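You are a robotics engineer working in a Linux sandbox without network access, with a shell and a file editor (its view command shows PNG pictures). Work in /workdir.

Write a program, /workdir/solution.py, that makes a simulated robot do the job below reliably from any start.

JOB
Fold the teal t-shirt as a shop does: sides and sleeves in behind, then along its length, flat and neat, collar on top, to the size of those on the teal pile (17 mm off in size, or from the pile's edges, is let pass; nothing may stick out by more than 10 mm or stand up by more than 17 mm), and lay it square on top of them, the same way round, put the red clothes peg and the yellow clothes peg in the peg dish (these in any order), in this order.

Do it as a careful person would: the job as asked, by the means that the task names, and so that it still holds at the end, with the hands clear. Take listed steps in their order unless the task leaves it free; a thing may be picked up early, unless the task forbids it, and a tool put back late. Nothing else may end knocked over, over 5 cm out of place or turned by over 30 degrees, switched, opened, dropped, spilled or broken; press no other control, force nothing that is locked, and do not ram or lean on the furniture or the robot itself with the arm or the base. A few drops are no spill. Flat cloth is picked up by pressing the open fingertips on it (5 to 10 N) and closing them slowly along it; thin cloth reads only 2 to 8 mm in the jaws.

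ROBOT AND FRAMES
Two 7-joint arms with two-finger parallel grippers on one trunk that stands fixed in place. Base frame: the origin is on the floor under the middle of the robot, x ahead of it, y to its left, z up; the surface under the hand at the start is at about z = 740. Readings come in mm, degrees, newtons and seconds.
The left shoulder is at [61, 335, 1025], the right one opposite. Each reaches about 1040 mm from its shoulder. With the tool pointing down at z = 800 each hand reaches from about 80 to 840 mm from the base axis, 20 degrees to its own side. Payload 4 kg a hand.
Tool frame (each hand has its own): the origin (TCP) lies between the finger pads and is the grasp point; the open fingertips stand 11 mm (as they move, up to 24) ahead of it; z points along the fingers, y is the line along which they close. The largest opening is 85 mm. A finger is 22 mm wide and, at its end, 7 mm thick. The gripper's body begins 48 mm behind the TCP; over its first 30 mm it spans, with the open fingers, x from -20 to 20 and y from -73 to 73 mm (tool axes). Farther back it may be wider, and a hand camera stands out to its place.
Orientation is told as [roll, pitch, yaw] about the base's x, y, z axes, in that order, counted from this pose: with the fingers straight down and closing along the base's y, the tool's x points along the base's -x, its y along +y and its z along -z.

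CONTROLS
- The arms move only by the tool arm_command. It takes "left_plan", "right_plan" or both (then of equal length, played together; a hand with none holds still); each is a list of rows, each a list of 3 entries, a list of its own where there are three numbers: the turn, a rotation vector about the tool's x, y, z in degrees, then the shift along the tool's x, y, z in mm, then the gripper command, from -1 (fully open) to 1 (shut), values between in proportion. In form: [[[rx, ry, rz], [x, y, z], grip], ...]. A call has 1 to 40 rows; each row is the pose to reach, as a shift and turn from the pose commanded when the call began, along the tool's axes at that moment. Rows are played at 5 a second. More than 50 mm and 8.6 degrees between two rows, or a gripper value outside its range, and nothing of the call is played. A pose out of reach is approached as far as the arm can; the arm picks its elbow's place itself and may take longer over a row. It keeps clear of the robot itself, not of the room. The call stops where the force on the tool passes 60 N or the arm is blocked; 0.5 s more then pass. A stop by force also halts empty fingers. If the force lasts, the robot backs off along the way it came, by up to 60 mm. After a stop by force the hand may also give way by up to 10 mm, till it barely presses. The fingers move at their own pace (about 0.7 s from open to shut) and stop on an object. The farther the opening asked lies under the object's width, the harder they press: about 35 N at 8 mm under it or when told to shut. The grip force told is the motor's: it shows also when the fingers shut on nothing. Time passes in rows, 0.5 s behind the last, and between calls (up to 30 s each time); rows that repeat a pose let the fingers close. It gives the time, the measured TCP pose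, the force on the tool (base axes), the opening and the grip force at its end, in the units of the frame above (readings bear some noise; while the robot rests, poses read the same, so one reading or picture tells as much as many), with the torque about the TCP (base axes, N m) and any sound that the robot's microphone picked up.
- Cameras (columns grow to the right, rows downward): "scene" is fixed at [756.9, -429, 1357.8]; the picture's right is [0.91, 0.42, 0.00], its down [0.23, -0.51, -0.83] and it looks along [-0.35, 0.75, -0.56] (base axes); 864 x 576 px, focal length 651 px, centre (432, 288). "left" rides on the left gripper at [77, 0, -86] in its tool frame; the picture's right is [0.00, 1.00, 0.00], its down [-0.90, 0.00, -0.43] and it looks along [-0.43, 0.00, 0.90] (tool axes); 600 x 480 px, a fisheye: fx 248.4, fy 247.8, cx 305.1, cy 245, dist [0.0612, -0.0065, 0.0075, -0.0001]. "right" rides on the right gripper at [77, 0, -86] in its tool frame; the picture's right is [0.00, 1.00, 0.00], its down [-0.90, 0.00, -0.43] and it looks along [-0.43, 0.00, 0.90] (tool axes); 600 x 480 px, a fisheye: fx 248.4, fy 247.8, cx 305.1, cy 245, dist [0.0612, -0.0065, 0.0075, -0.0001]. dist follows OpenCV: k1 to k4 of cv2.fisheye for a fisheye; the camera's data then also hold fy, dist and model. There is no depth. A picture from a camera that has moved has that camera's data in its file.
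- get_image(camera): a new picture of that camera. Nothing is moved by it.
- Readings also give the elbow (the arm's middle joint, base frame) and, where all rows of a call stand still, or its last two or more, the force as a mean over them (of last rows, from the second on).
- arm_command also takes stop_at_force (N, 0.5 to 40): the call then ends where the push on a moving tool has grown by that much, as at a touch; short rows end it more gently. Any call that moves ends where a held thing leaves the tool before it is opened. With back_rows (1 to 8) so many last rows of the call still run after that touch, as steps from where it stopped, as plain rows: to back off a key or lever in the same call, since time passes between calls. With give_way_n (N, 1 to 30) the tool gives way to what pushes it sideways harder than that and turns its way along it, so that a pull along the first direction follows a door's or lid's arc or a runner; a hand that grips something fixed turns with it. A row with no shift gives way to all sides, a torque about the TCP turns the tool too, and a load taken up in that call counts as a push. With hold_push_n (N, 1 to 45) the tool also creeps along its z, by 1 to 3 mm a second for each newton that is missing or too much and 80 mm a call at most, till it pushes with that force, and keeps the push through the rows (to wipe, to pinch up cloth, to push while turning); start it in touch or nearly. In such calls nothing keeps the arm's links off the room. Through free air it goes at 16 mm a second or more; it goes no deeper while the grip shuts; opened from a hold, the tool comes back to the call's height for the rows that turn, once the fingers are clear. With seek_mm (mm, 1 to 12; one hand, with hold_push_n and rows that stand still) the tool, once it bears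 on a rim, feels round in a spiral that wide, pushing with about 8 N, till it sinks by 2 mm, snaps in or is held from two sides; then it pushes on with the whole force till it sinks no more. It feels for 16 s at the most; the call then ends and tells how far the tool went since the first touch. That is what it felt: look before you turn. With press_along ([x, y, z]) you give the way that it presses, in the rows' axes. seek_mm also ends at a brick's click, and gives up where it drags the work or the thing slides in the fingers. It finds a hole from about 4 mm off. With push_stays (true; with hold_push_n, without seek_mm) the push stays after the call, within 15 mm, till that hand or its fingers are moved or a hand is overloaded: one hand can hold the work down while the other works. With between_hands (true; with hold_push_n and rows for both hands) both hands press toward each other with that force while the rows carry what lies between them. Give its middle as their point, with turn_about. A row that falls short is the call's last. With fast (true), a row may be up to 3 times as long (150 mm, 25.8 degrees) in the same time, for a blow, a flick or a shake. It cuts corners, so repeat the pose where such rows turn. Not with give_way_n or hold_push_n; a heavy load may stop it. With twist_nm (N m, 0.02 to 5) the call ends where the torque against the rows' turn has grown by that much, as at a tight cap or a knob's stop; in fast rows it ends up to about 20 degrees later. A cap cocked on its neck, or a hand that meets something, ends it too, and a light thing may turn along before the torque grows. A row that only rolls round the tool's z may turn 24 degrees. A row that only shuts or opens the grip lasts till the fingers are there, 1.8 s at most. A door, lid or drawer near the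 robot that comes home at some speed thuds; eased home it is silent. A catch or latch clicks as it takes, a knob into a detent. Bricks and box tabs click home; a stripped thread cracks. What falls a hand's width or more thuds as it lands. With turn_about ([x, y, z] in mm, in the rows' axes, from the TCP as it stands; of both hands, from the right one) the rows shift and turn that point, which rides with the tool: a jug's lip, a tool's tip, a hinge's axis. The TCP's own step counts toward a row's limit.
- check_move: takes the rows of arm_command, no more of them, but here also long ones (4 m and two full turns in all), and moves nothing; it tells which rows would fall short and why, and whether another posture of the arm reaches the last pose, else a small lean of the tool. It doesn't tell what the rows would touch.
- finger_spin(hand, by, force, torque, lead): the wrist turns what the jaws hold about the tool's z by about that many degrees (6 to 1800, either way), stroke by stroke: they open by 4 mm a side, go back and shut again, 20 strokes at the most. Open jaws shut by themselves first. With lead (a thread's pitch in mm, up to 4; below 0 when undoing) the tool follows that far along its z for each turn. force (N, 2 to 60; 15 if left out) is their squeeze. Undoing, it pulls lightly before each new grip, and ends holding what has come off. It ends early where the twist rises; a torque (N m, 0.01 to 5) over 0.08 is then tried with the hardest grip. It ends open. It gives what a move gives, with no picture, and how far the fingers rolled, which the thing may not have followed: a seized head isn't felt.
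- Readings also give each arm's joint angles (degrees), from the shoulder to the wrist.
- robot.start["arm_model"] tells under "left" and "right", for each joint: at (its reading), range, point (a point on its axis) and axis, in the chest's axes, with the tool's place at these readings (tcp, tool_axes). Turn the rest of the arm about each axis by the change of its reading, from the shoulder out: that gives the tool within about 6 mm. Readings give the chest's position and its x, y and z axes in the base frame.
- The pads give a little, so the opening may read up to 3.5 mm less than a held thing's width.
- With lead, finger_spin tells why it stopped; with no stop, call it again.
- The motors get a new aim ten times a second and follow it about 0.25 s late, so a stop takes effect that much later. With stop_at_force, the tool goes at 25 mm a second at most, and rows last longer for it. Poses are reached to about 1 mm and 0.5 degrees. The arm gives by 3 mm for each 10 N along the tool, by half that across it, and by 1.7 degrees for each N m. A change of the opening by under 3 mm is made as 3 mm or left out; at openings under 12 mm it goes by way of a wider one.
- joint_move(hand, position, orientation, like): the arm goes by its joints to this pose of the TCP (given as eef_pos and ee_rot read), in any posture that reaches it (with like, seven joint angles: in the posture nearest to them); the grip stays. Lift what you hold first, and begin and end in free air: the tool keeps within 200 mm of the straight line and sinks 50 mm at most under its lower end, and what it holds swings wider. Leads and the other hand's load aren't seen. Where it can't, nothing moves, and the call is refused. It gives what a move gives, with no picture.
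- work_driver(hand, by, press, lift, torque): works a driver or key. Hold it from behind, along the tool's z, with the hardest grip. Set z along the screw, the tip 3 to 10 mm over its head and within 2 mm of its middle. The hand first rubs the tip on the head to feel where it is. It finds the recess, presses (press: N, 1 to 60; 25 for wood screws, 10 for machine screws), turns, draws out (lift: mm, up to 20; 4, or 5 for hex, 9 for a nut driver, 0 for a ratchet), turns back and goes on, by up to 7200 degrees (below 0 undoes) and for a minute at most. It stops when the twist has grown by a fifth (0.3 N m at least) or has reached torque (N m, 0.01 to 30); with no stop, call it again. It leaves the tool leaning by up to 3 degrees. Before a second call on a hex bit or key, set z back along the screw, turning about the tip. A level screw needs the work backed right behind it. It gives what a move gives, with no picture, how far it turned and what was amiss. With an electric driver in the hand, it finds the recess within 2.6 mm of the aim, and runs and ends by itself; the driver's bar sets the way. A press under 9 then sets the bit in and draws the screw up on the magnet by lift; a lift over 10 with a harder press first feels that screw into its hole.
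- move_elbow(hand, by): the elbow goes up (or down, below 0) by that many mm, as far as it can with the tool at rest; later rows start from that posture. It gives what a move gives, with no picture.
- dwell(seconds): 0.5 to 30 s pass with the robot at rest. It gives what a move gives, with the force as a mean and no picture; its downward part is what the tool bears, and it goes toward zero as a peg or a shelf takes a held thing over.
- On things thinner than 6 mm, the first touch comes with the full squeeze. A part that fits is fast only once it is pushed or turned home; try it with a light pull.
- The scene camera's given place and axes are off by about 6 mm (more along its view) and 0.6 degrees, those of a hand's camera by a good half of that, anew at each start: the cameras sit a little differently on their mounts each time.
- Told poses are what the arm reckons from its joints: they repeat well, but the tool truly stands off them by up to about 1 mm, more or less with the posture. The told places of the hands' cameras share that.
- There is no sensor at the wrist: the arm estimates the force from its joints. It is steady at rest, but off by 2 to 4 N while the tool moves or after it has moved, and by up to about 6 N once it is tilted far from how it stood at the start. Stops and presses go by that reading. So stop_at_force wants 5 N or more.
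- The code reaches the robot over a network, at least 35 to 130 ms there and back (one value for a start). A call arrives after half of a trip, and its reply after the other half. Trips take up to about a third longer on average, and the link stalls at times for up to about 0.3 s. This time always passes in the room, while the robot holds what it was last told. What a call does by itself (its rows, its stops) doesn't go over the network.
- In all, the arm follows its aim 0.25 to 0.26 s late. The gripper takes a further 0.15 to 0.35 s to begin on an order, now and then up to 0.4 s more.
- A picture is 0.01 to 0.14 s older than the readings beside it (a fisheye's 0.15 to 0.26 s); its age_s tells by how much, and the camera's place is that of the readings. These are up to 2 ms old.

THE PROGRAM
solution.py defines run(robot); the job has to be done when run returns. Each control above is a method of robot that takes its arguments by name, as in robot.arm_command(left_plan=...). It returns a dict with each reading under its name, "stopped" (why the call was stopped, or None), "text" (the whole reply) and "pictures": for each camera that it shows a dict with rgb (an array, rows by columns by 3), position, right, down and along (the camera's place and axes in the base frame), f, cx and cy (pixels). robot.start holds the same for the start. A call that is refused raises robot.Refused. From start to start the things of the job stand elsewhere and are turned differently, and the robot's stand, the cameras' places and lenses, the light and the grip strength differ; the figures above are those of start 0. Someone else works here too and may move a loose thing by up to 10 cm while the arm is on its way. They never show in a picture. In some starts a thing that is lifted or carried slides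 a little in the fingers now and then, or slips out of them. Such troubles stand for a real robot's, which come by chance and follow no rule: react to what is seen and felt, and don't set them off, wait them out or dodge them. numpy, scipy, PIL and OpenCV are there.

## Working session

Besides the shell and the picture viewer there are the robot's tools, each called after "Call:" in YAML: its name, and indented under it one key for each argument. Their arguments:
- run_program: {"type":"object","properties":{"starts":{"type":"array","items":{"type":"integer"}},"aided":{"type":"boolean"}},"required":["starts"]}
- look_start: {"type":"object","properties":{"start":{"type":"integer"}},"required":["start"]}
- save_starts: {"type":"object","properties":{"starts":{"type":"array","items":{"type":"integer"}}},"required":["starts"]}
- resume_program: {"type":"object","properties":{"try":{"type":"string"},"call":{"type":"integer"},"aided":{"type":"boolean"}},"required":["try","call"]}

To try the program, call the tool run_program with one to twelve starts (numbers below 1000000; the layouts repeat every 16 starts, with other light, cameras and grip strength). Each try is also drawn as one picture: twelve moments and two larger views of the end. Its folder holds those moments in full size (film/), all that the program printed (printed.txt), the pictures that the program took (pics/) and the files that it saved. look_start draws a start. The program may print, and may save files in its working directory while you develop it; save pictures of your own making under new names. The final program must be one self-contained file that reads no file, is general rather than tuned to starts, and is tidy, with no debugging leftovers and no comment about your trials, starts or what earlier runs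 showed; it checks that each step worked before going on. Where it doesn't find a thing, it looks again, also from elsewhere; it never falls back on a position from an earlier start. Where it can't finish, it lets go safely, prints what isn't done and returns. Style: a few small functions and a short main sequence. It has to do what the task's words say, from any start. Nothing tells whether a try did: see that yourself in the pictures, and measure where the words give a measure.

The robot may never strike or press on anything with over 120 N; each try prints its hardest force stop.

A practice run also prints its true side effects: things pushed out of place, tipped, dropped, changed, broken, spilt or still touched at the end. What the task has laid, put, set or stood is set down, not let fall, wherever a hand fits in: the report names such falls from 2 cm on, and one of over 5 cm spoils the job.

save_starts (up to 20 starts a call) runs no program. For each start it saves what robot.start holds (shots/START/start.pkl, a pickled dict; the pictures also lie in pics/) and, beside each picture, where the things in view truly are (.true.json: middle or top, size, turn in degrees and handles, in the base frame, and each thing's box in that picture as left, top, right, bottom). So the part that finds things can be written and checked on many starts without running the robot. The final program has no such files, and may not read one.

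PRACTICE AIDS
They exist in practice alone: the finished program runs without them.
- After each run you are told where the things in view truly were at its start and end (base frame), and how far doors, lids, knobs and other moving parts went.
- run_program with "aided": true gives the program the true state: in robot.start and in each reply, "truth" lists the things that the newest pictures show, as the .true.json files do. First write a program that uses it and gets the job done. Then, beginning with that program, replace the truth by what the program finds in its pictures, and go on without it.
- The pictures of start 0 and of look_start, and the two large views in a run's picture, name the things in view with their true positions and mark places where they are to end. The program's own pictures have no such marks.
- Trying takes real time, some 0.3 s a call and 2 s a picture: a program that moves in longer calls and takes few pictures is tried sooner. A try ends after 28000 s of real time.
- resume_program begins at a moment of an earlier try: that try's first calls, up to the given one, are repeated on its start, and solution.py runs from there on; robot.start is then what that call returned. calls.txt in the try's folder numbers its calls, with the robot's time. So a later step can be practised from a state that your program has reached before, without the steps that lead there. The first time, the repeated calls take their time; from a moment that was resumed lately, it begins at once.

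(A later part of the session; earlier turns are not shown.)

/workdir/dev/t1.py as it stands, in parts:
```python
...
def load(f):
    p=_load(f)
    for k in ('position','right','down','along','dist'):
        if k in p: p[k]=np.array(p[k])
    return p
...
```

```bash
cd /workdir && cat dev/e19.py dev/hooks.py dev/build.sh dev/dm.py; python dev/dm.py 028 1,4,8,11,13,14 200 9
```

```text
def run(robot):
    arms = Arms(_Spy(robot))
    room = survey(arms)
    clear_pegs_away(arms, room)
    variant = "drag" if any(size(room.pile.frame.origin - p) < 25 for p in ((571, -325), (444, -521), (488, -633))) else "sink"
    log("## variant", variant)
    plain = Hold.draw_out
    def draw_out(self, touch, way, length, run=None, end=8, heading=None):
        if run is None and length == LENGTH - 15:
            if variant == "sink":
                return plain(self, touch + way * 80, way, length, length - 80, end, heading)
            touch = touch - way * 100
            stations = [(touch - way * 10, TABLE + length + 30)] * 3 + [(touch, TABLE + length - 5), (touch + way * 12, TABLE + length - 40)]
            stations += [(touch + way * (length + 100) * t, TABLE + length * (1 - t) * 0.9 + end * t) for t in (0.25, 0.5, 0.7, 0.88, 1)]
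            return self.through(stations, heading, pace=38)
        return plain(self, touch, way, length, run, end, heading)
    Hold.draw_out = draw_out
    n = [0]
    def limit(*a, **k):
        n[0] += 1
        if n[0] > 8:
            raise SystemExit
    _wrap("find_hem", after=limit)
    try:
        shirt, cloth = spread_shirt(arms, room)
        strip = fold_sides(arms, room, shirt, shirt.own(cloth))
        pack = fold_length(arms, room, shirt, strip)
        home = room.pile.frame.origin
        bring_pile_near(arms, room)
        lay_on_pile(arms, room, shirt, pack)
        _on_pile(arms, room)
        put_pile_back(arms, room, home)
        put_peg_in_dish(arms, room, "red", -15)
        put_peg_in_dish(arms, room, "yellow", 15)
        arms.rest(*HANDS)
    except (SystemExit, Trouble) as e:
        log("## gave up", e)
    log("## end", arms.reading["clock"], _time.strftime("%H:%M"))


# ================================================================ development hooks
import time as _time


def log(*a):
    with open("log.txt", "a") as f:
        print(*a, file=f)


def _r(v, n=0):
    return np.round(np.asarray(v, float), n).astype(int if n == 0 else float).tolist()


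_send = Arms.send
def _logged_send(self, rows, **o):
    t0 = _time.time()
    ok = _send(self, rows, **o)
    r = self.reading
    for h, p in rows[-1].items():
        log("  %.1f" % r["clock"], h[0].upper(), "n%d" % len(rows), _r(p), "err %.1f" % size(tcp_of(p) - r[h + "_eef_pos"]), "w", r[h + "_grip_width"], "F", _r(r[h + "_force"]), "j", _r(r[h + "_joint angles"]), "real %.0f" % (_time.time() - t0))
    for line in r["text"].split("\n"):
        if line.strip() and not line.startswith(("clock", "left_", "right_", "chest", "stops so far")) and "joints allow" not in line:
            log("     >", line[:260])
    if not ok:
        log("     !! NOT ARRIVED", r["stopped"])
    return ok
Arms.send = _logged_send


TRUTH, CALLS = {}, [0]
class _Spy:
    def __init__(self, robot):
        self._robot = robot
    def __getattr__(self, name):
        if name in ("arm_command", "joint_move"):
            CALLS[0] += 1
        if name == "joint_move":
            log("## joint_move")
        return getattr(self._robot, name)
    def get_image(self, camera):
        CALLS[0] += 1
        r = self._robot.get_image(camera=camera)
        for t in r.get("truth") or []:
            if t["name"] == "teal t-shirt":
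                TRUTH["shirt"] = {k: _r(t[k]) if k != "lies_open" else t[k] for k in ("own_corners", "neck", "top_z", "corners") if k in t}
                TRUTH["raw"] = t
        return r

_SHOTS = []
def _save():
    view, marks, label = _SHOTS[-1]
    im = np.uint8(np.clip(view.rgb * 225, 0, 255))[..., ::-1].copy()
    px = lambda p: np.int32(np.round((np.asarray(p) - view.corner) / view.cell))
    for kind, p, colour in marks:
        if kind == "line":
            cv2.polylines(im, [px(p)], True, colour, 1)
        else:
            cv2.circle(im, tuple(px(p).tolist()), 4, colour, 2)
    im = im.transpose(1, 0, 2)[::-1, ::-1].copy()
    cv2.putText(im, label, (im.shape[1] // 7, im.shape[0] // 6), 0, 0.55, (255, 0, 255), 2)
    cv2.imwrite("dbg_%02d.png" % len(_SHOTS), im)

def _mark(kind, p, colour):
    if _SHOTS:
        _SHOTS[-1][1].append((kind, p, colour)); _save()

def _shot(view, label):
    del view.teal
    view.teal = None
    if _SHOTS:
        _SHOTS[-1] = None
    _SHOTS.append((view, [], label)); _save()

def _wrap(name, after=None, before=None):
    if name not in globals():
        return
    f = globals()[name]
    def g(*a, **k):
        if before:
            before(*a, **k)
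        try:
            r = f(*a, **k)
        except Trouble as e:
            log("## TROUBLE in", name, e)
            raise
        if after:
            after(r, *a, **k)
        return r
    globals()[name] = g

def _keep(name, arms, a):
    import pickle
    plain = lambda v: ("F", v.origin, v.heading) if isinstance(v, Frame) else v
    room = arms.room
    if room and name in ("spread_shirt", "fold_sides", "fold_length", "lay_on_pile", "put_peg_in_dish", "lay_by_hem"):
        pickle.dump(dict(pose=arms.pose, cam=arms.camera_offset, room=(room.near, room.left, plain(room.pile.frame), tuple(room.pile[1:]), tuple(room.dish)), hem=plain(room.hem),
                         args=[plain(v) for v in a[1:]]), open("state_%03d_%s.pkl" % (CALLS[0], name), "wb"))

def _restore(robot, state):
    arms = Arms(_Spy(robot))
    arms.pose, arms.camera_offset = state["pose"], state["cam"]
    full = lambda v: Frame(v[1], v[2]) if isinstance(v, tuple) and len(v) == 3 and isinstance(v[0], str) else v
    near, left, frame, rest, dish = state["room"]
    arms.room = Room(near, left, Pile(full(frame), *rest), Dish(*dish))
    arms.room.hem = full(state["hem"])
    return arms, arms.room, [full(v) for v in state["args"]]

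def _step(name):
    _wrap(name, before=lambda arms, *a, **k: (log("##", name, "t=%.0f" % arms.reading["clock"], "call", CALLS[0], _time.strftime("%H:%M")), _keep(name, arms, a)))

import copy as _copy
_cloth = View.cloth
def _logged_cloth(self, pile=None):
    r = _cloth(self, pile)
    if pile:
        _shot(_copy.copy(self), "%d" % (len(_SHOTS) + 1))
        log("## dbg", len(_SHOTS), "call", CALLS[0]); log("   truth", TRUTH.get("shirt"))
        if r:
            _mark("line", r[0], (0, 255, 255))
    return r
View.cloth = _logged_cloth
_wrap("pinch", before=lambda arms, spots, *a, **k: [_mark("dot", p, (255, 0, 0) if h == "left" else (0, 0, 255)) for h, p in spots.items()])
_wrap("fold_over", before=lambda arms, goals, *a, **k: [_mark("dot", p, (0, 200, 0)) for h, p in goals.items()])
_wrap("find_hem", after=lambda r, *a: r and (log("## hem", _r(r[0].origin), _r(r[0].heading), _r(r[1])), _mark("line", r[0].base([(0, r[1] / 2), (0, -r[1] / 2)]), (255, 0, 255))))
def _flat_info(r, room, cloth, hem, width):
    own = hem.own(cloth); length = -own[:, 0].min()
    log("## flat", bool(r), "length", _r(length), "body", _r([edges_between(own, a - 10, a + 10) for a in (-40, -130, -220)]), "neck", _r(edges_between(own, -length, 14 - length)), "chest", _r(edges_between(own, -350, -270)))
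_wrap("flat_shirt", after=_flat_info)
_wrap("survey", after=lambda m, arms: log("## room near", _r(m.near), "left", _r(m.left), "pile", _r([*m.pile.frame.origin, m.pile.frame.heading, *m.pile[1:]], 1), "dish", _r([*m.dish.centre, m.dish.radius]), "hem", _r([*m.hem.origin, m.hem.heading]), "cam", _r(arms.camera_offset["right"], 1)))
for _n in ("take_both_ends", "take_new_tip", "lay_by_tips", "lay_by_hem", "put_down", "pick_peg", "spread_shirt", "fold_sides", "fold_length", "lay_on_pile", "slide_pile", "put_peg_in_dish"):
    _step(_n)
_wrap("carry")

def _folds_info(own, arms, room, shirt, z):
    lo, hi = own[:, 0].min(), own[:, 0].max()
    log("## folds a", _r([lo, hi]), "edges", _r([edges_between(own, a - 5, a + 5) for a in np.linspace(lo + 30, hi - 15, 6)]))
    if "raw" in TRUTH:
        log("##   true", {k: _r(shirt.own(np.array(TRUTH["raw"][k])[..., :2])) for k in ("own_corners", "neck")}, "top", TRUTH["raw"]["top_z"])
_wrap("see_folds", after=_folds_info)

def _on_pile(arms, room):
    pile = room.pile
    view = View(arms.look(arms.only("right"), pile.frame.origin, 340), pile.frame.origin, pile.top + 12, 200, 1.0)
    cloths = view.cloth()
    mark = view.print_on(cloths[0])
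    own = pile.frame.own(cloths[0])
    log("## on pile a", _r([own[:, 0].min(), own[:, 0].max()]), "edges", _r([edges_between(own, a - 5, a + 5) for a in (-95, -50, 0, 50, 90)]), "print", None if mark is None else _r(pile.frame.own(middle(mark))))
    if "raw" in TRUTH:
        log("##   true", {k: _r(pile.frame.own(np.array(TRUTH["raw"][k])[..., :2])) for k in ("corners", "own_corners", "neck") if k in TRUTH["raw"]}, "top", TRUTH["raw"]["top_z"])
    _shot(view, "pile"); _mark("line", rectangle(pile.frame, pile.length, pile.width), (0, 0, 255))
#!/bin/sh
cd /workdir; if [ -n "$1" ]; then cat dev/p/*.py dev/hooks.py dev/$1.py > solution.py; else cat dev/p/*.py > solution.py; fi; python -m py_compile solution.py
import sys,glob,cv2,numpy as np
# dm.py run k1 k2 ... : one row of overlays per start
run=sys.argv[1]; ks=sys.argv[2].split(','); w=int(sys.argv[3]) if len(sys.argv)>3 else 250
cols=int(sys.argv[4]) if len(sys.argv)>4 else 8
lo=int(sys.argv[5]) if len(sys.argv)>5 else 0
rows=[]
for k in ks:
    fs=sorted(glob.glob(f'/workdir/runs/{run}_start{k}/dbg_*.png'))[lo:]
    ims=[]
    for f in fs:
        im=cv2.imread(f); c=im.shape[0]//12; im=cv2.resize(im[c:-c,c:-c],(w,w),interpolation=cv2.INTER_AREA)
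        cv2.putText(im,k,(w-35,18),0,0.55,(255,0,0),2); ims.append(im)
    while len(ims)%cols or not ims: ims.append(np.zeros((w,w,3),np.uint8))
    rows+=[np.hstack(ims[i:i+cols]) for i in range(0,len(ims),cols)]
cv2.imwrite('/workdir/pics/m.png',np.vstack(rows))
```

View /workdir/pics/m.png

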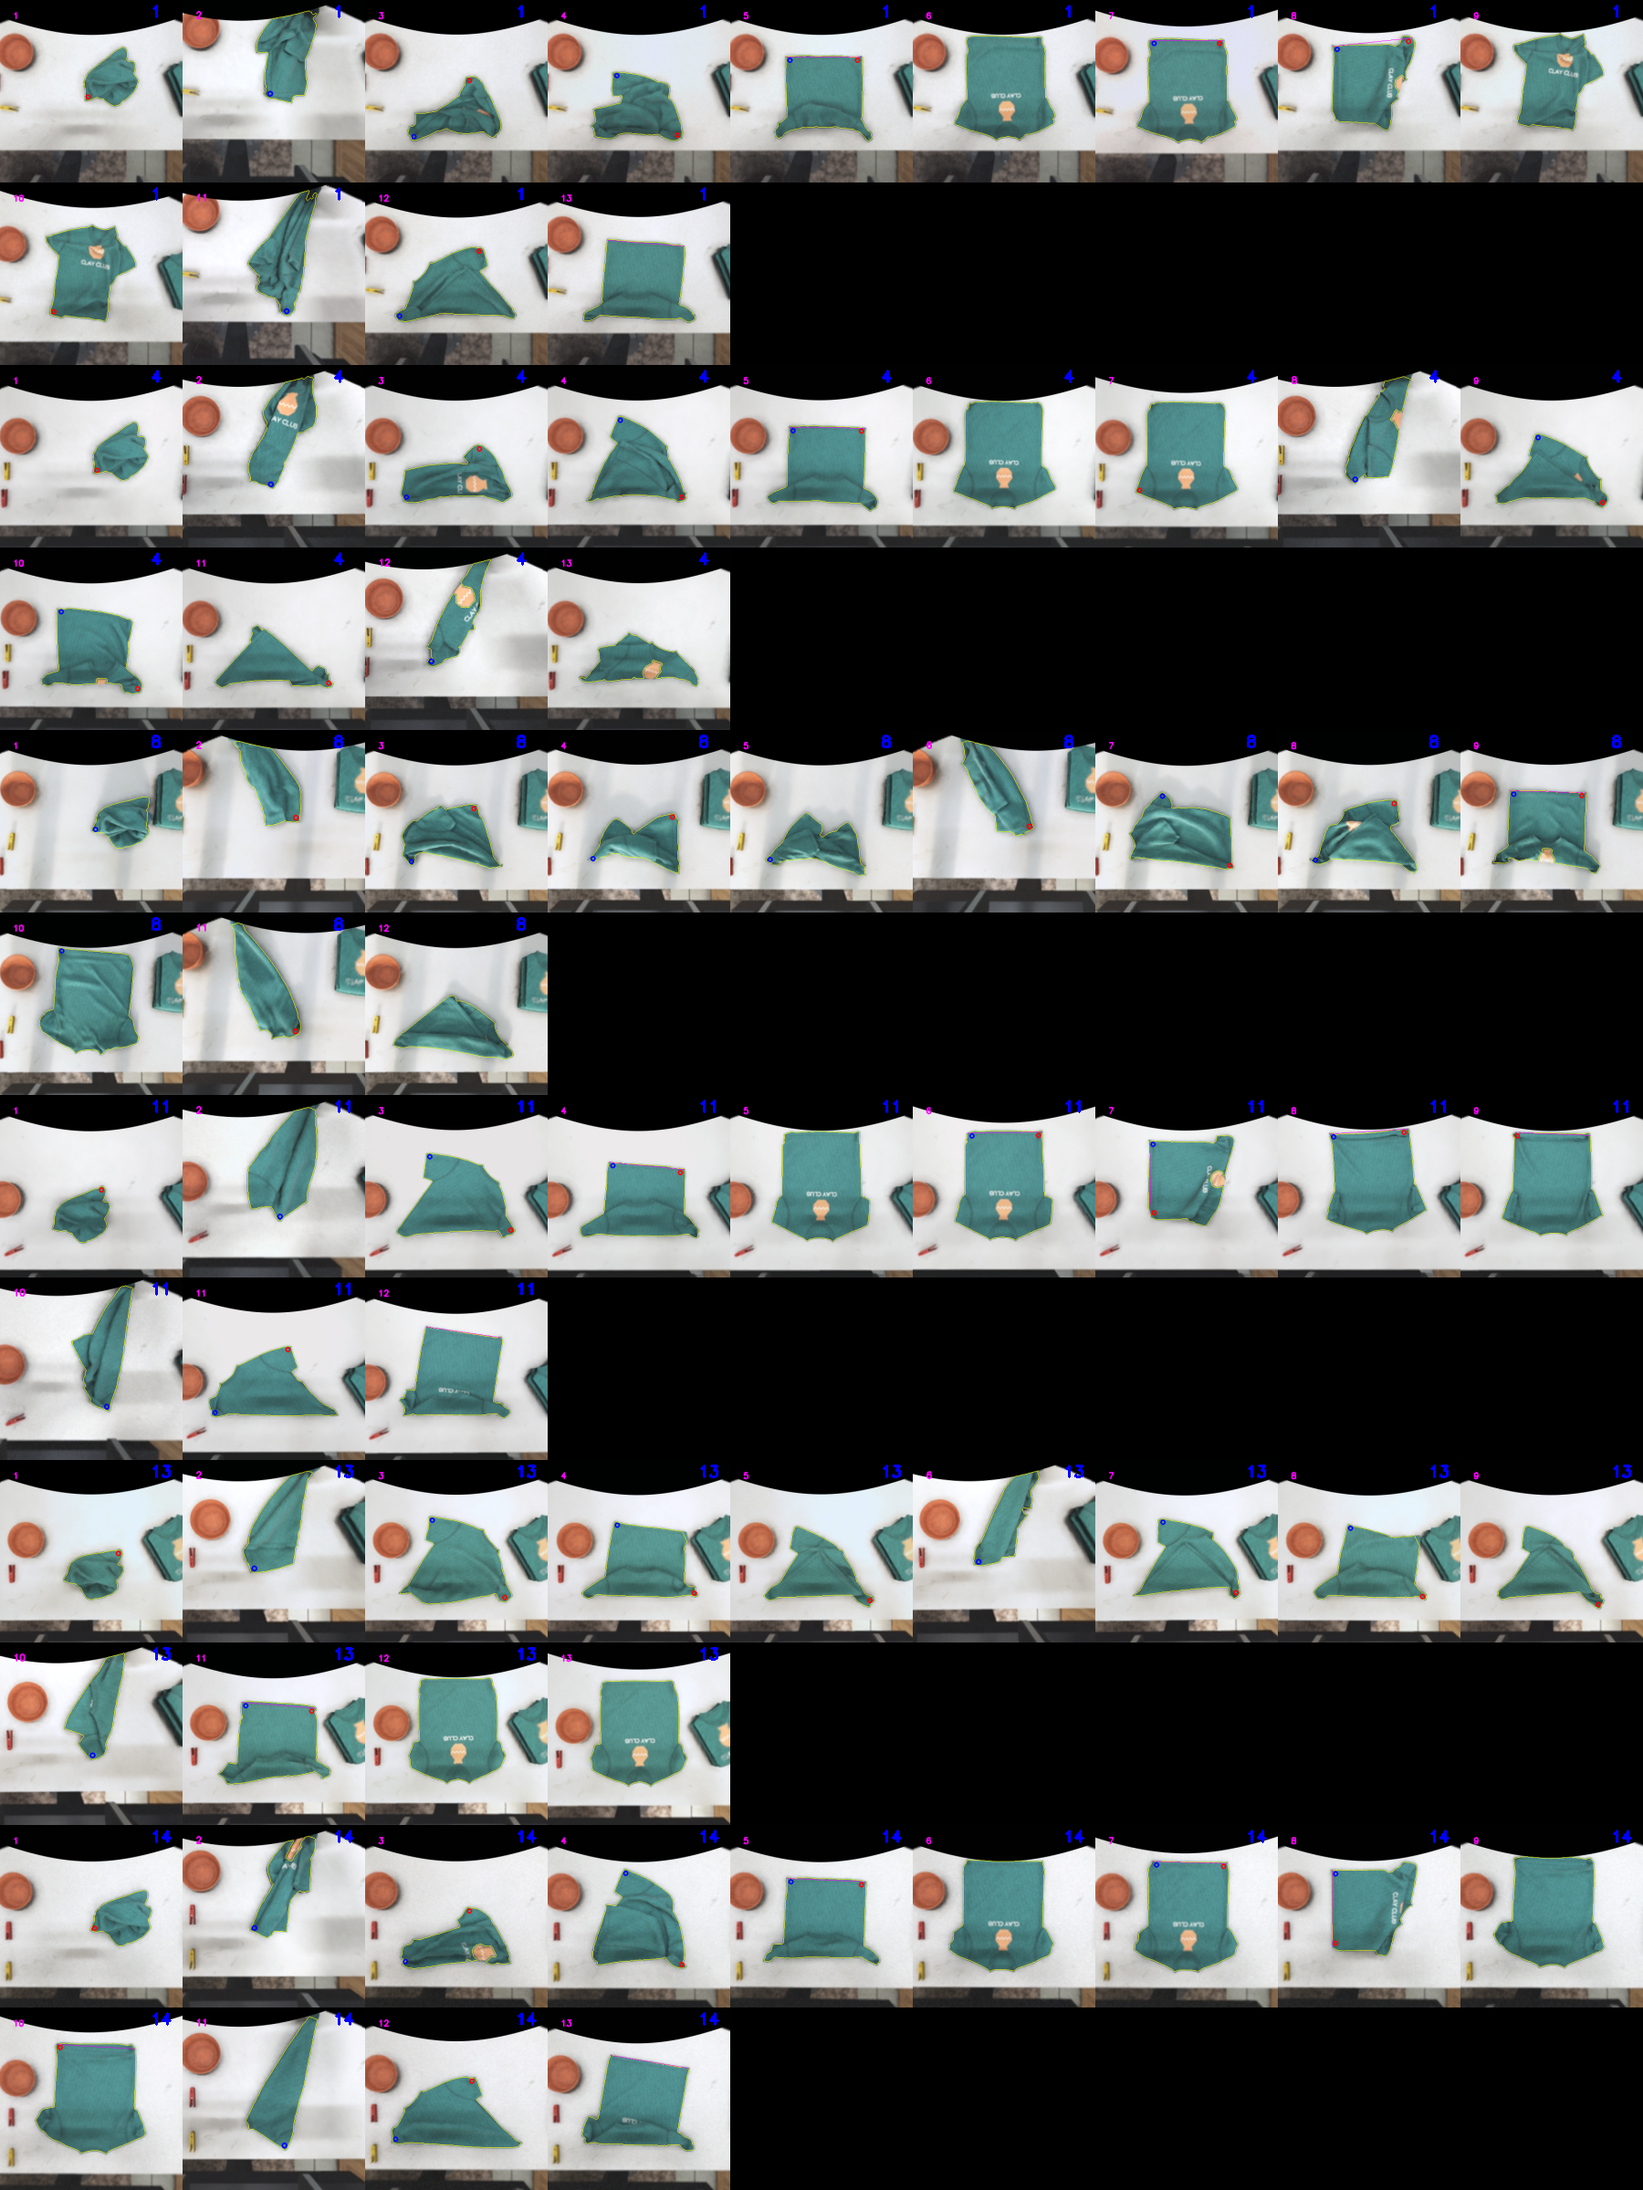

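```bash
cd /workdir && cat dev/sum.py | head -30; for k in 1 4 8 11 13 14; do echo "== $k"; grep -E "^## (hem|flat|room)" runs/028_start$k/log.txt | cut -c1-220; done
python - <<'E'
import cv2,numpy as np
fs=[(4,7),(11,9),(14,10),(13,13),(8,10),(1,7)]
ims=[]
for k,n in fs:
    im=cv2.imread(f'/workdir/runs/028_start{k}/dbg_{n:02d}.png'); ims.append(cv2.resize(im[60:380,60:380],(560,560),interpolation=cv2.INTER_CUBIC))
cv2.imwrite('/workdir/pics/m.png',np.vstack([np.hstack(ims[:3]),np.hstack(ims[3:])]))
E
```

```text
import sys,re,glob
run=sys.argv[1]
for k in sys.argv[2].split(','):
    out=[]
    for l in open(f'/workdir/runs/{run}_start{k}/log.txt'):
        l=l.strip()
        if l.startswith('>'):
            m=re.search(r'(left|right) hand.*?(meet the other|joint [\d, ]+ at|held thing|blocked|force)',l); out.append('!'+(m[1][0]+':'+m[2] if m else l[:50]))
        elif l.startswith('## '):
            w=l.split()
            if w[1] in('take_both_ends','take_new_tip','lay_by_hem','put_down','slide_pile','joint_move','fold_sides','fold_length','lay_on_pile'): out.append(w[1].replace('take_','').replace('lay_by_','')+('@'+w[4] if len(w)>4 and w[1] in('lay_by_hem','fold_sides','fold_length','lay_on_pile') else ''))
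            elif w[1] in('variant','gave','end'): out.append(' '.join(w[1:]))
            elif w[1]=='TROUBLE' and w[3] not in('carry','pinch'): out.append('T:'+w[3]+':'+' '.join(w[5:8]))
            elif w[1]=='flat': out.append('flat' if w[2]=='True' else 'hem%s'%w[4])
    print(k,' '.join(out))
== 1
## room near 352 left 340 pile [616.7, -578.3, 18.5, 219.2, 180.0, 789.8] dish [742, 117, 69] hem [812, -168, 0] cam [5.1, 2.0]
## hem [735, -178] 0 304
## flat False length 340 body [[-156, 154], [-158, 152], [-156, 148]] neck [-194, 186] chest [-194, 196]
## hem [813, -174] 0 296
## flat False length 410 body [[-160, 152], [-162, 156], [-162, 152]] neck [-76, 62] chest [-200, 200]
## hem [794, -182] 6 322
## flat False length 360 body [[-168, 162], [-126, 176], [-82, 187]] neck [-34, 3] chest [-48, 186]
## hem [719, -196] -4 309
== 4
## room near 254 left 442 pile [444.7, -519.9, -13.0, 219.5, 181.0, 789.9] dish [607, 234, 67] hem [750, -50, 0] cam [1.5, -1.4]
## hem [649, -74] -1 308
## flat False length 332 body [[-155, 155], [-154, 158], [-151, 159]] neck [-200, -158] chest [-208, 238]
== 8
## room near 248 left 646 pile [614.3, -247.3, -5.9, 220.3, 183.0, 787.1] dish [653, 373, 69] hem [748, 75, -5] cam [2.4, -1.5]
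## hem [652, 109] -1 306
## flat False length 325 body [[-156, 154], [-155, 156], [-155, 159]] neck [-211, -173] chest [-219, 212]
== 11
## room near 206 left 388 pile [467.5, -630.8, 29.4, 220.5, 182.0, 798.9] dish [488, 93, 67] hem [750, -236, 0] cam [1.0, -0.7]
## hem [616, -270] -6 305
## flat False length 309 body [[-158, 159], [-164, 156], [-228, 184]] neck [180, 240] chest [-125, 243]
## hem [749, -241] 1 300
## flat True length 435 body [[-150, 161], [-152, 164], [-153, 165]] neck [-62, 86] chest [-186, 207]
## hem [565, -91] -269 308
## flat False length 340 body [[-149, 167], [-146, 166], [-144, 194]] neck [-164, -92] chest [-168, 123]
## hem [755, -236] 4 317
## flat False length 411 body [[-164, 154], [-168, 151], [-178, 153]] neck [-79, 61] chest [-212, 192]
## hem [745, -241] -2 302
## hem [681, -268] -8 307
== 13
## room near 254 left 492 pile [547.5, -394.8, 26.5, 221.5, 182.0, 788.3] dish [579, 182, 68] hem [750, -70, 0] cam [3.7, -1.5]
## hem [649, -92] -5 297
## flat False length 333 body [[-159, 150], [-164, 152], [-205, 150]] neck [99, 191] chest [-219, 221]
== 14
## room near 246 left 338 pile [489.9, -630.6, -5.2, 221.8, 183.0, 803.7] dish [622, 126, 69] hem [750, -156, 0] cam [-2.0, -1.9]
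## hem [680, -176] -3 316
## flat False length 339 body [[-162, 157], [-162, 161], [-164, 161]] neck [-223, 236] chest [-230, 236]
## hem [753, -161] -2 302
## flat True length 442 body [[-158, 168], [-157, 164], [-157, 163]] neck [-58, 72] chest [-202, 214]
## hem [565, -9] -270 312
## flat False length 342 body [[-154, 172], [-153, 169], [-153, 191]] neck [-180, -84] chest [-186, 70]
## hem [760, -168] -3 315
## hem [683, -202] -9 320
```

View /workdir/pics/m.png

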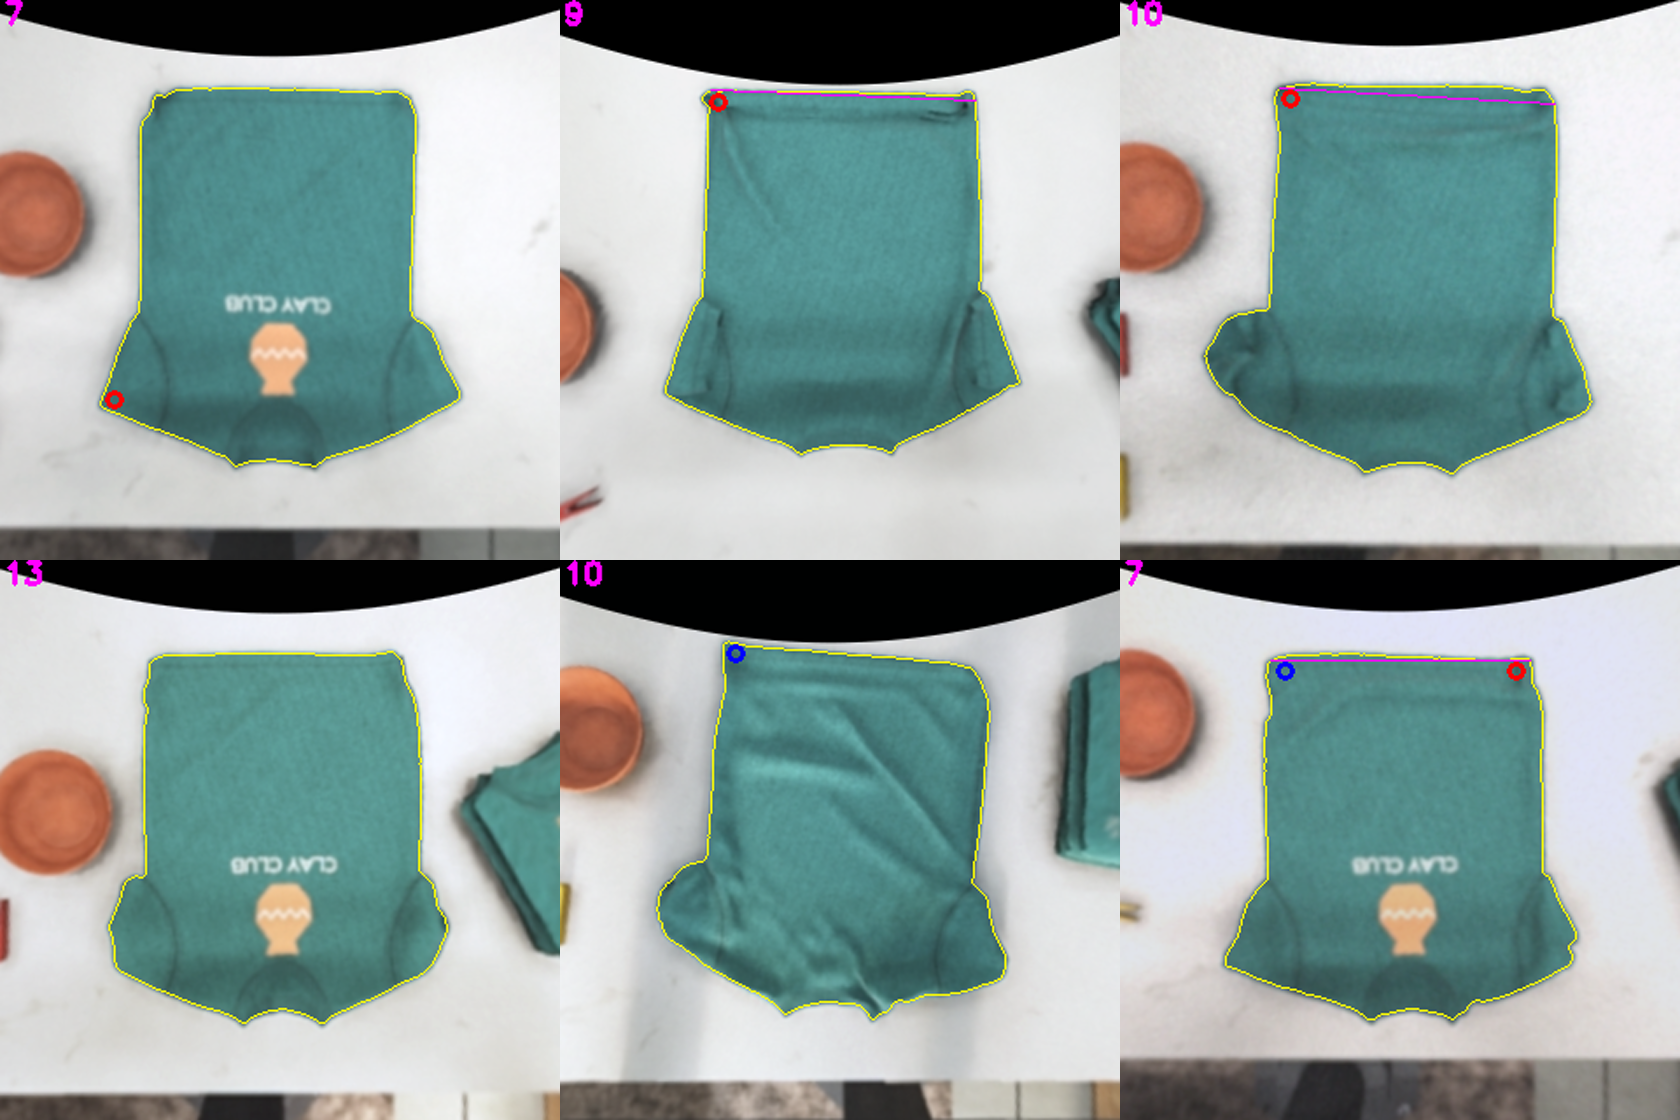

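```bash
cd /workdir && for k in 0 9; do echo "== $k"; grep -E "^## +(hem|flat|room|folds|true|on pile)" runs/028_start$k/log.txt | cut -c1-260; done; ls runs/028_start0; sed -n '/## lay_on_pile/,$p' runs/028_start9/log.txt | cut -c1-210 | head -40
python - <<'E'
import cv2,numpy as np,glob
ims=[]
for k in (0,9):
    fs=sorted(glob.glob(f'/workdir/runs/028_start{k}/dbg_*.png'))[-5:]
    row=[]
    for f in fs:
        im=cv2.imread(f); c=im.shape[0]//6
        row.append(cv2.resize(im[c:-c,c:-c],(360,360),interpolation=cv2.INTER_CUBIC))
    ims.append(np.hstack(row))
cv2.imwrite('/workdir/pics/m.png',np.vstack(ims))
E
```

```text
== 0
## room near 352 left 632 pile [570.4, -323.5, -23.4, 220.8, 180.0, 796.9] dish [687, 416, 67] hem [812, 87, 0] cam [3.9, -2.0]
## hem [719, 99] 4 293
## flat False length 325 body [[-148, 156], [-150, 170], [-146, 178]] neck [-215, 242] chest [-220, 244]
## hem [810, 77] -3 305
## flat True length 427 body [[-159, 154], [-160, 157], [-159, 158]] neck [-73, 70] chest [-211, 215]
## folds a [-424, 15] edges [[-89, 96], [-98, 102], [-104, 99], [-108, 102], [-114, 131], [-121, 103]]
##   true {'own_corners': [[-28, 152], [11, -88], [-352, -31], [-343, 25]], 'neck': [-409, 1]} top 770.0
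## folds a [-426, 14] edges [[-89, 97], [-96, 102], [-103, 97], [-99, 96], [-92, 87], [-81, 85]]
##   true {'own_corners': [[-7, 28], [-10, -9], [-351, -30], [-343, 25]], 'neck': [-409, 1]} top 769.0
## folds a [-418, -207] edges [[-87, 96], [-91, 100], [-94, 102], [-97, 100], [-102, 104], [-107, 104]]
##   true {'own_corners': [[-410, 35], [-409, -33], [-344, -29], [-335, 24]], 'neck': [-403, 3]} top 782.0
## on pile a [-135, 101] edges [[-102, 109], [-100, 101], [-101, 105], [-97, 105], [-74, 75]] print [-18, 1]
##   true {'corners': [[80, 93], [-106, 103], [-117, -96], [82, -85]], 'own_corners': [[67, 60], [60, -72], [14, -39], [13, 29]], 'neck': [86, 5]} top 845.0
== 9
## room near 350 left 344 pile [575.9, -639.9, -24.5, 221.0, 182.0, 793.0] dish [652, 132, 69] hem [810, -155, 0] cam [2.7, -4.3]
## hem [697, -181] -5 305
## flat False length 312 body [[-157, 151], [-156, 152], [-181, 152]] neck [179, 233] chest [-228, 233]
## hem [739, -155] 0 300
## flat False length 336 body [[-160, 158], [-170, 154], [-216, 148]] neck [-226, 214] chest [-228, 226]
## hem [818, -151] 5 293
## flat True length 422 body [[-152, 153], [-161, 157], [-159, 159]] neck [-70, 61] chest [-197, 200]
## folds a [-421, 3] edges [[-96, 79], [-103, 90], [-97, 91], [-113, 93], [-125, 118], [-126, 142]]
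##   true {'own_corners': [[-16, 142], [-27, -113], [-357, -13], [-314, 38]], 'neck': [-415, 7]} top 775.0
## folds a [-419, 12] edges [[-98, 79], [-100, 91], [-96, 94], [-92, 96], [-88, 96], [-81, 92]]
##   true {'own_corners': [[6, 44], [-5, -27], [-350, -14], [-309, 38]], 'neck': [-415, 5]} top 774.0
## folds a [-410, -198] edges [[-97, 100], [-98, 105], [-102, 105], [-103, 105], [-105, 103], [-101, 98]]
##   true {'own_corners': [[-402, 47], [-395, -46], [-343, -14], [-303, 36]], 'neck': [-410, 3]} top 779.0
calls.txt
dbg_01.png
dbg_02.png
dbg_03.png
dbg_04.png
dbg_05.png
dbg_06.png
dbg_07.png
dbg_08.png
dbg_09.png
dbg_10.png
film
film.png
log.txt
pics
printed.txt
solution.py
state_022_spread_shirt.pkl
state_063_lay_by_hem.pkl
state_073_fold_sides.pkl
state_101_fold_length.pkl
state_109_lay_on_pile.pkl
state_118_put_peg_in_dish.pkl
state_132_put_peg_in_dish.pkl
## lay_on_pile t=488 call 191 23:00
  493.2 L n19 [596, -88, 851, 97, 5, -39, 44, -11] err 1.7 w 43.6 F [0, -1, 1] j [12, 49, -20, 80, -32, 36, 84] real 4
  493.2 R n19 [613, -260, 851, 98, 0, 0, 44, 0] err 1.0 w 44.4 F [-2, 0, -1] j [6, 42, -3, 76, 2, 61, -91] real 4
  500.3 L n7 [596, -88, 741, 97, 5, -39, 0, -11] err 6.1 w 6.8 F [-2, -1, 8] j [10, 60, -24, 82, -35, 26, 94] real 44
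  500.3 R n7 [613, -260, 741, 98, 0, 0, 0, 0] err 23.8 w 47.6 F [1, 6, 33] j [5, 50, -4, 78, 3, 52, -92] real 44
  501.7 L n13 [477, -101, 1050, 96, 4, -42, 0, -11] err 258.7 w 4.4 F [-1, -1, 0] j [10, 52, -23, 85, -34, 29, 89] real 10
  501.7 R n13 [494, -272, 1050, 96, 0, 0, 0, 0] err 259.9 w 0.0 F [1, 0, 0] j [5, 43, -3, 83, 3, 54, -92] real 10
     > stopped in row 3 (right hand): the held thing left the tool; the commanded pose is now the measured one
     !! NOT ARRIVED stopped in row 3 (right hand): the held thing left the tool; the commanded pose is now the measured one
## TROUBLE in carry the cloth was lost or an arm was stopped
## TROUBLE in lay_on_pile the cloth was lost or an arm was stopped
## gave up the cloth was lost or an arm was stopped
## end 501.7 23:01
```

View /workdir/pics/m.png

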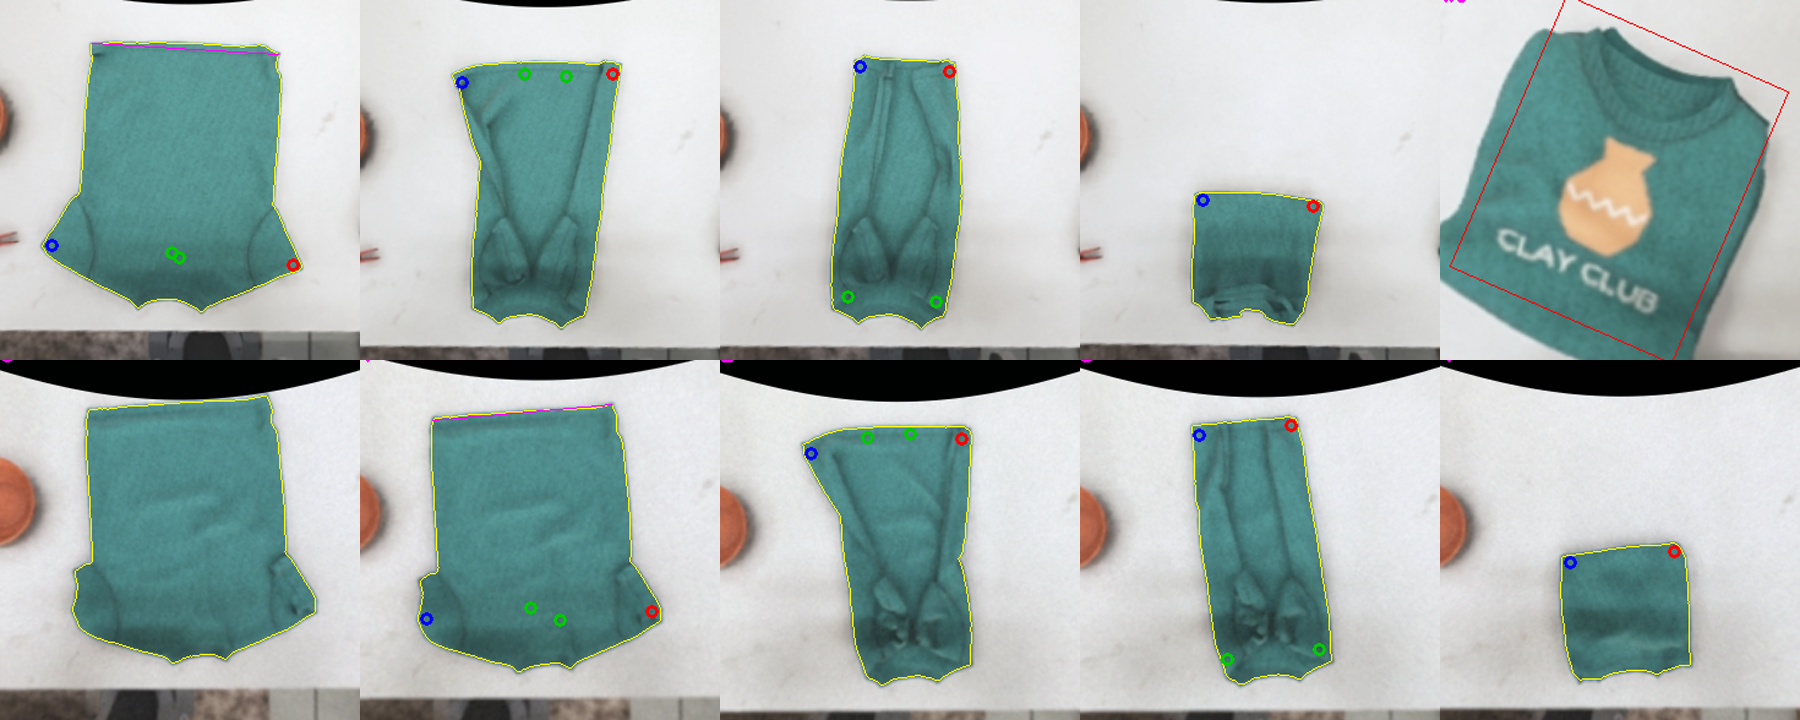

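```bash
cd /workdir && ls runs | awk -F_ '{print $1}' | uniq -c | tr '\n' ' '; echo; for d in runs/0[0-2]*; do t=$(cat $d/log.txt $d/printed.txt 2>/dev/null | grep -oE "top(_z)?'?:? [0-9]+(\.[0-9])?" | grep -oE "[0-9]+(\.[0-9])?" | tr '\n' ' ' | cut -c1-150); [ -n "$t" ] && echo "$(basename $d): $t"; done | head -70
```

```text
      1 002       1 003       1 004       1 005       3 006       1 007       1 008       1 009       1 010       1 011       1 012       1 013       1 014       1 015       1 016       1 017       1 018       1 019       1 020       1 021       1 022      12 023       4 024       6 025       4 026       8 027       8 028 
003_start0: 813.0 
004_start0: 813.0 
005_start0: 1303.0 
006_start0: 1293.0 804.0 
006_start2: 1292.0 807.0 
006_start7: 1293.0 805.0 
007_start0: 1210.0 778.0 
008_start0: 778.0 1169.0 773.0 
009_start0: 776.0 778.0 
010_start0: 773.0 
011_start0: 773.0 
012_start0: 773.0 1217.0 770.0 
013_start0: 1177.0 771.0 
014_start0: 770.0 772.0 772.0 772.0 798.0 
015_start0: 772.0 770.0 
016_start0: 770.0 807.0 
017_start0: 779.0 
019_start0: 878.0 
020_start0: 798.0 
022_start0: 834.0 
025_start0: 813 800 774 774 770 802 802 805 786 
025_start1: 813 813 817 795 799 787 789 807 788 
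025_start13: 813 813 813 813 813 813 813 813 813 813 813 813 
025_start4: 813 798 779 780 776 776 800 773 773 798 798 
025_start7: 813 808 774 774 772 772 772 
025_start8: 813 811 794 782 782 776 776 775 775 
027_start0: 813 801 789 777 776 775 775 775.0 774 774.0 780 780.0 839.0 
027_start1: 813 808 781 775 812 785 781 781 786 780 780 769 772 810 1042 1042 1042 1042 1042 1042 1042 1042 1042 
027_start11: 813 810 772 772 803 788 788 803 776 772 772 808 789 789 820 780 780 820 777 777 821 782 782 782 825 780 780 780 
027_start13: 813 806 774 775 775 804 815 789 789 771 776 776 778 778.0 777 777.0 
027_start2: 813 808 781 771 776 776.0 772 772.0 786 786.0 840.0 
027_start5: 813 811 777 777 765 765 776 776 785 785.0 787 787.0 785 785.0 845.0 
027_start7: 813 808 776 776 785 785 777 777 774 774 786 786.0 787 787.0 785 785.0 840.0 
027_start9: 813 795 786 785 784 784 779 777 777 773 818 784 784 799 774 774 787 
028_start0: 813 798 799 784 769 764 770 770.0 769 769.0 782 782.0 845.0 
028_start1: 813 802 794 798 787 777 777 795 791 791 802 775 768 
028_start11: 813 809 771 780 767 767 791 766 768 811 776 772 
028_start13: 813 810 781 775 779 812 780 779 781 812 779 776 776 
028_start14: 813 798 784 787 776 775 775 794 765 765 801 771 774 
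028_start4: 813 796 797 784 774 767 767 806 784 774 774 806 781 
028_start8: 813 805 796 801 793 793 782 788 779 773 807 784 
028_start9: 813 796 783 784 790 780 780 801 773 772 772 775 775.0 774 774.0 779 779.0 
```

```bash
cd /workdir && ls runs/028_start0/film runs/028_start0/pics | head -50; python -c "
import cv2
im=cv2.imread('runs/028_start0/film.png'); print(im.shape)"; cat runs/028_start0/printed.txt | tail -5; python - <<'E'
import json,glob
f=sorted(glob.glob('/workdir/shots/0/pics/*.true.json'))
print(f[:2]); 
for t in json.load(open(f[-1])) if isinstance(json.load(open(f[-1])),list) else json.load(open(f[-1]))['things']:
    if 'shirt' in t['name'] or 'pile' in t['name']: print(t)
E
```

```text
runs/028_start0/film:
00_0s.png
01_18s.png
02_47s.png
03_69s.png
04_90s.png
05_110s.png
06_143s.png
07_180s.png
08_216s.png
09_267s.png
10_338s.png
11_381s.png

runs/028_start0/pics:
000_left.json
000_left.png
000_right.json
000_right.png
000_scene.json
000_scene.png
004_right.json
004_right.png
007_right.json
007_right.png
009_right.json
009_right.png
012_right.json
012_right.png
014_right.json
014_right.png
016_right.json
016_right.png
020_left.json
020_left.png
022_left.json
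022_left.png
025_left.json
025_left.png
027_left.json
027_left.png
031_right.json
031_right.png
042_right.json
042_right.png
057_right.json
057_right.png
071_right.json
071_right.png
084_right.json
(1000, 1280, 3)
['/workdir/shots/0/pics/000_left.true.json', '/workdir/shots/0/pics/000_right.true.json']
{'name': 'teal t-shirt', 'centre': [601.0, -22.0, 766.0], 'corners': [[672.0, 68.0, 748.0], [510.0, 52.0, 746.0], [514.0, -72.0, 771.0], [659.0, -142.0, 747.0]], 'top_z': 813.0, 'own_corners': [[615.0, -34.0, 741.0], [604.0, 31.0, 741.0], [597.0, 73.0, 745.0], [636.0, -114.0, 741.0]], 'lies_open': 0.24, 'neck': [642.0, 86.0, 741.0], 'box': [359, 444, 547, 576]}
```

View /workdir/runs/028_start0/film.png

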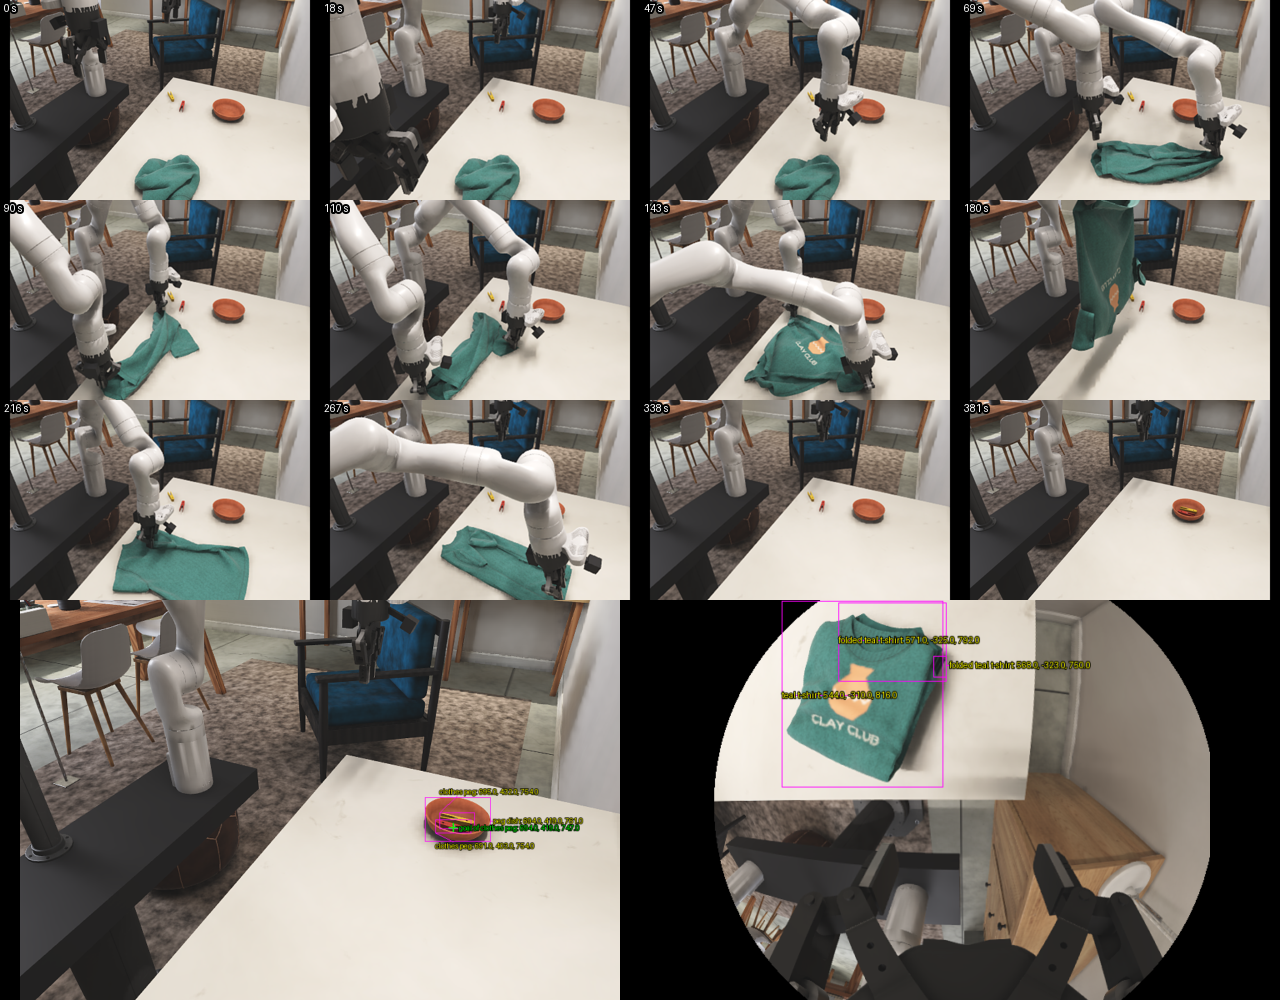

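```bash
cd /workdir && python - <<'E'
import cv2,numpy as np,glob
fs=['runs/028_start0/film/07_180s.png','runs/028_start0/film/08_216s.png','runs/028_start0/film/09_267s.png']+sorted(glob.glob('runs/028_start9/film/*.png'))[-4:-1]
ims=[]
for f in fs:
    im=cv2.imread(f); print(f,im.shape)
    h,w=im.shape[:2]
    y0=0 if '180s' in f else h-330
    ims.append(cv2.resize(im[y0:y0+330+(100 if '180s' in f else 0),200:700],(750,495),interpolation=cv2.INTER_CUBIC))
cv2.imwrite('pics/m.png',np.vstack([np.hstack(ims[:2]),np.hstack(ims[2:4]),np.hstack(ims[4:])]))
E
```

```text
runs/028_start0/film/07_180s.png (400, 640, 3)
runs/028_start0/film/08_216s.png (400, 640, 3)
runs/028_start0/film/09_267s.png (400, 640, 3)
runs/028_start9/film/08_262s.png (400, 640, 3)
runs/028_start9/film/09_339s.png (400, 640, 3)
runs/028_start9/film/10_404s.png (400, 640, 3)
```

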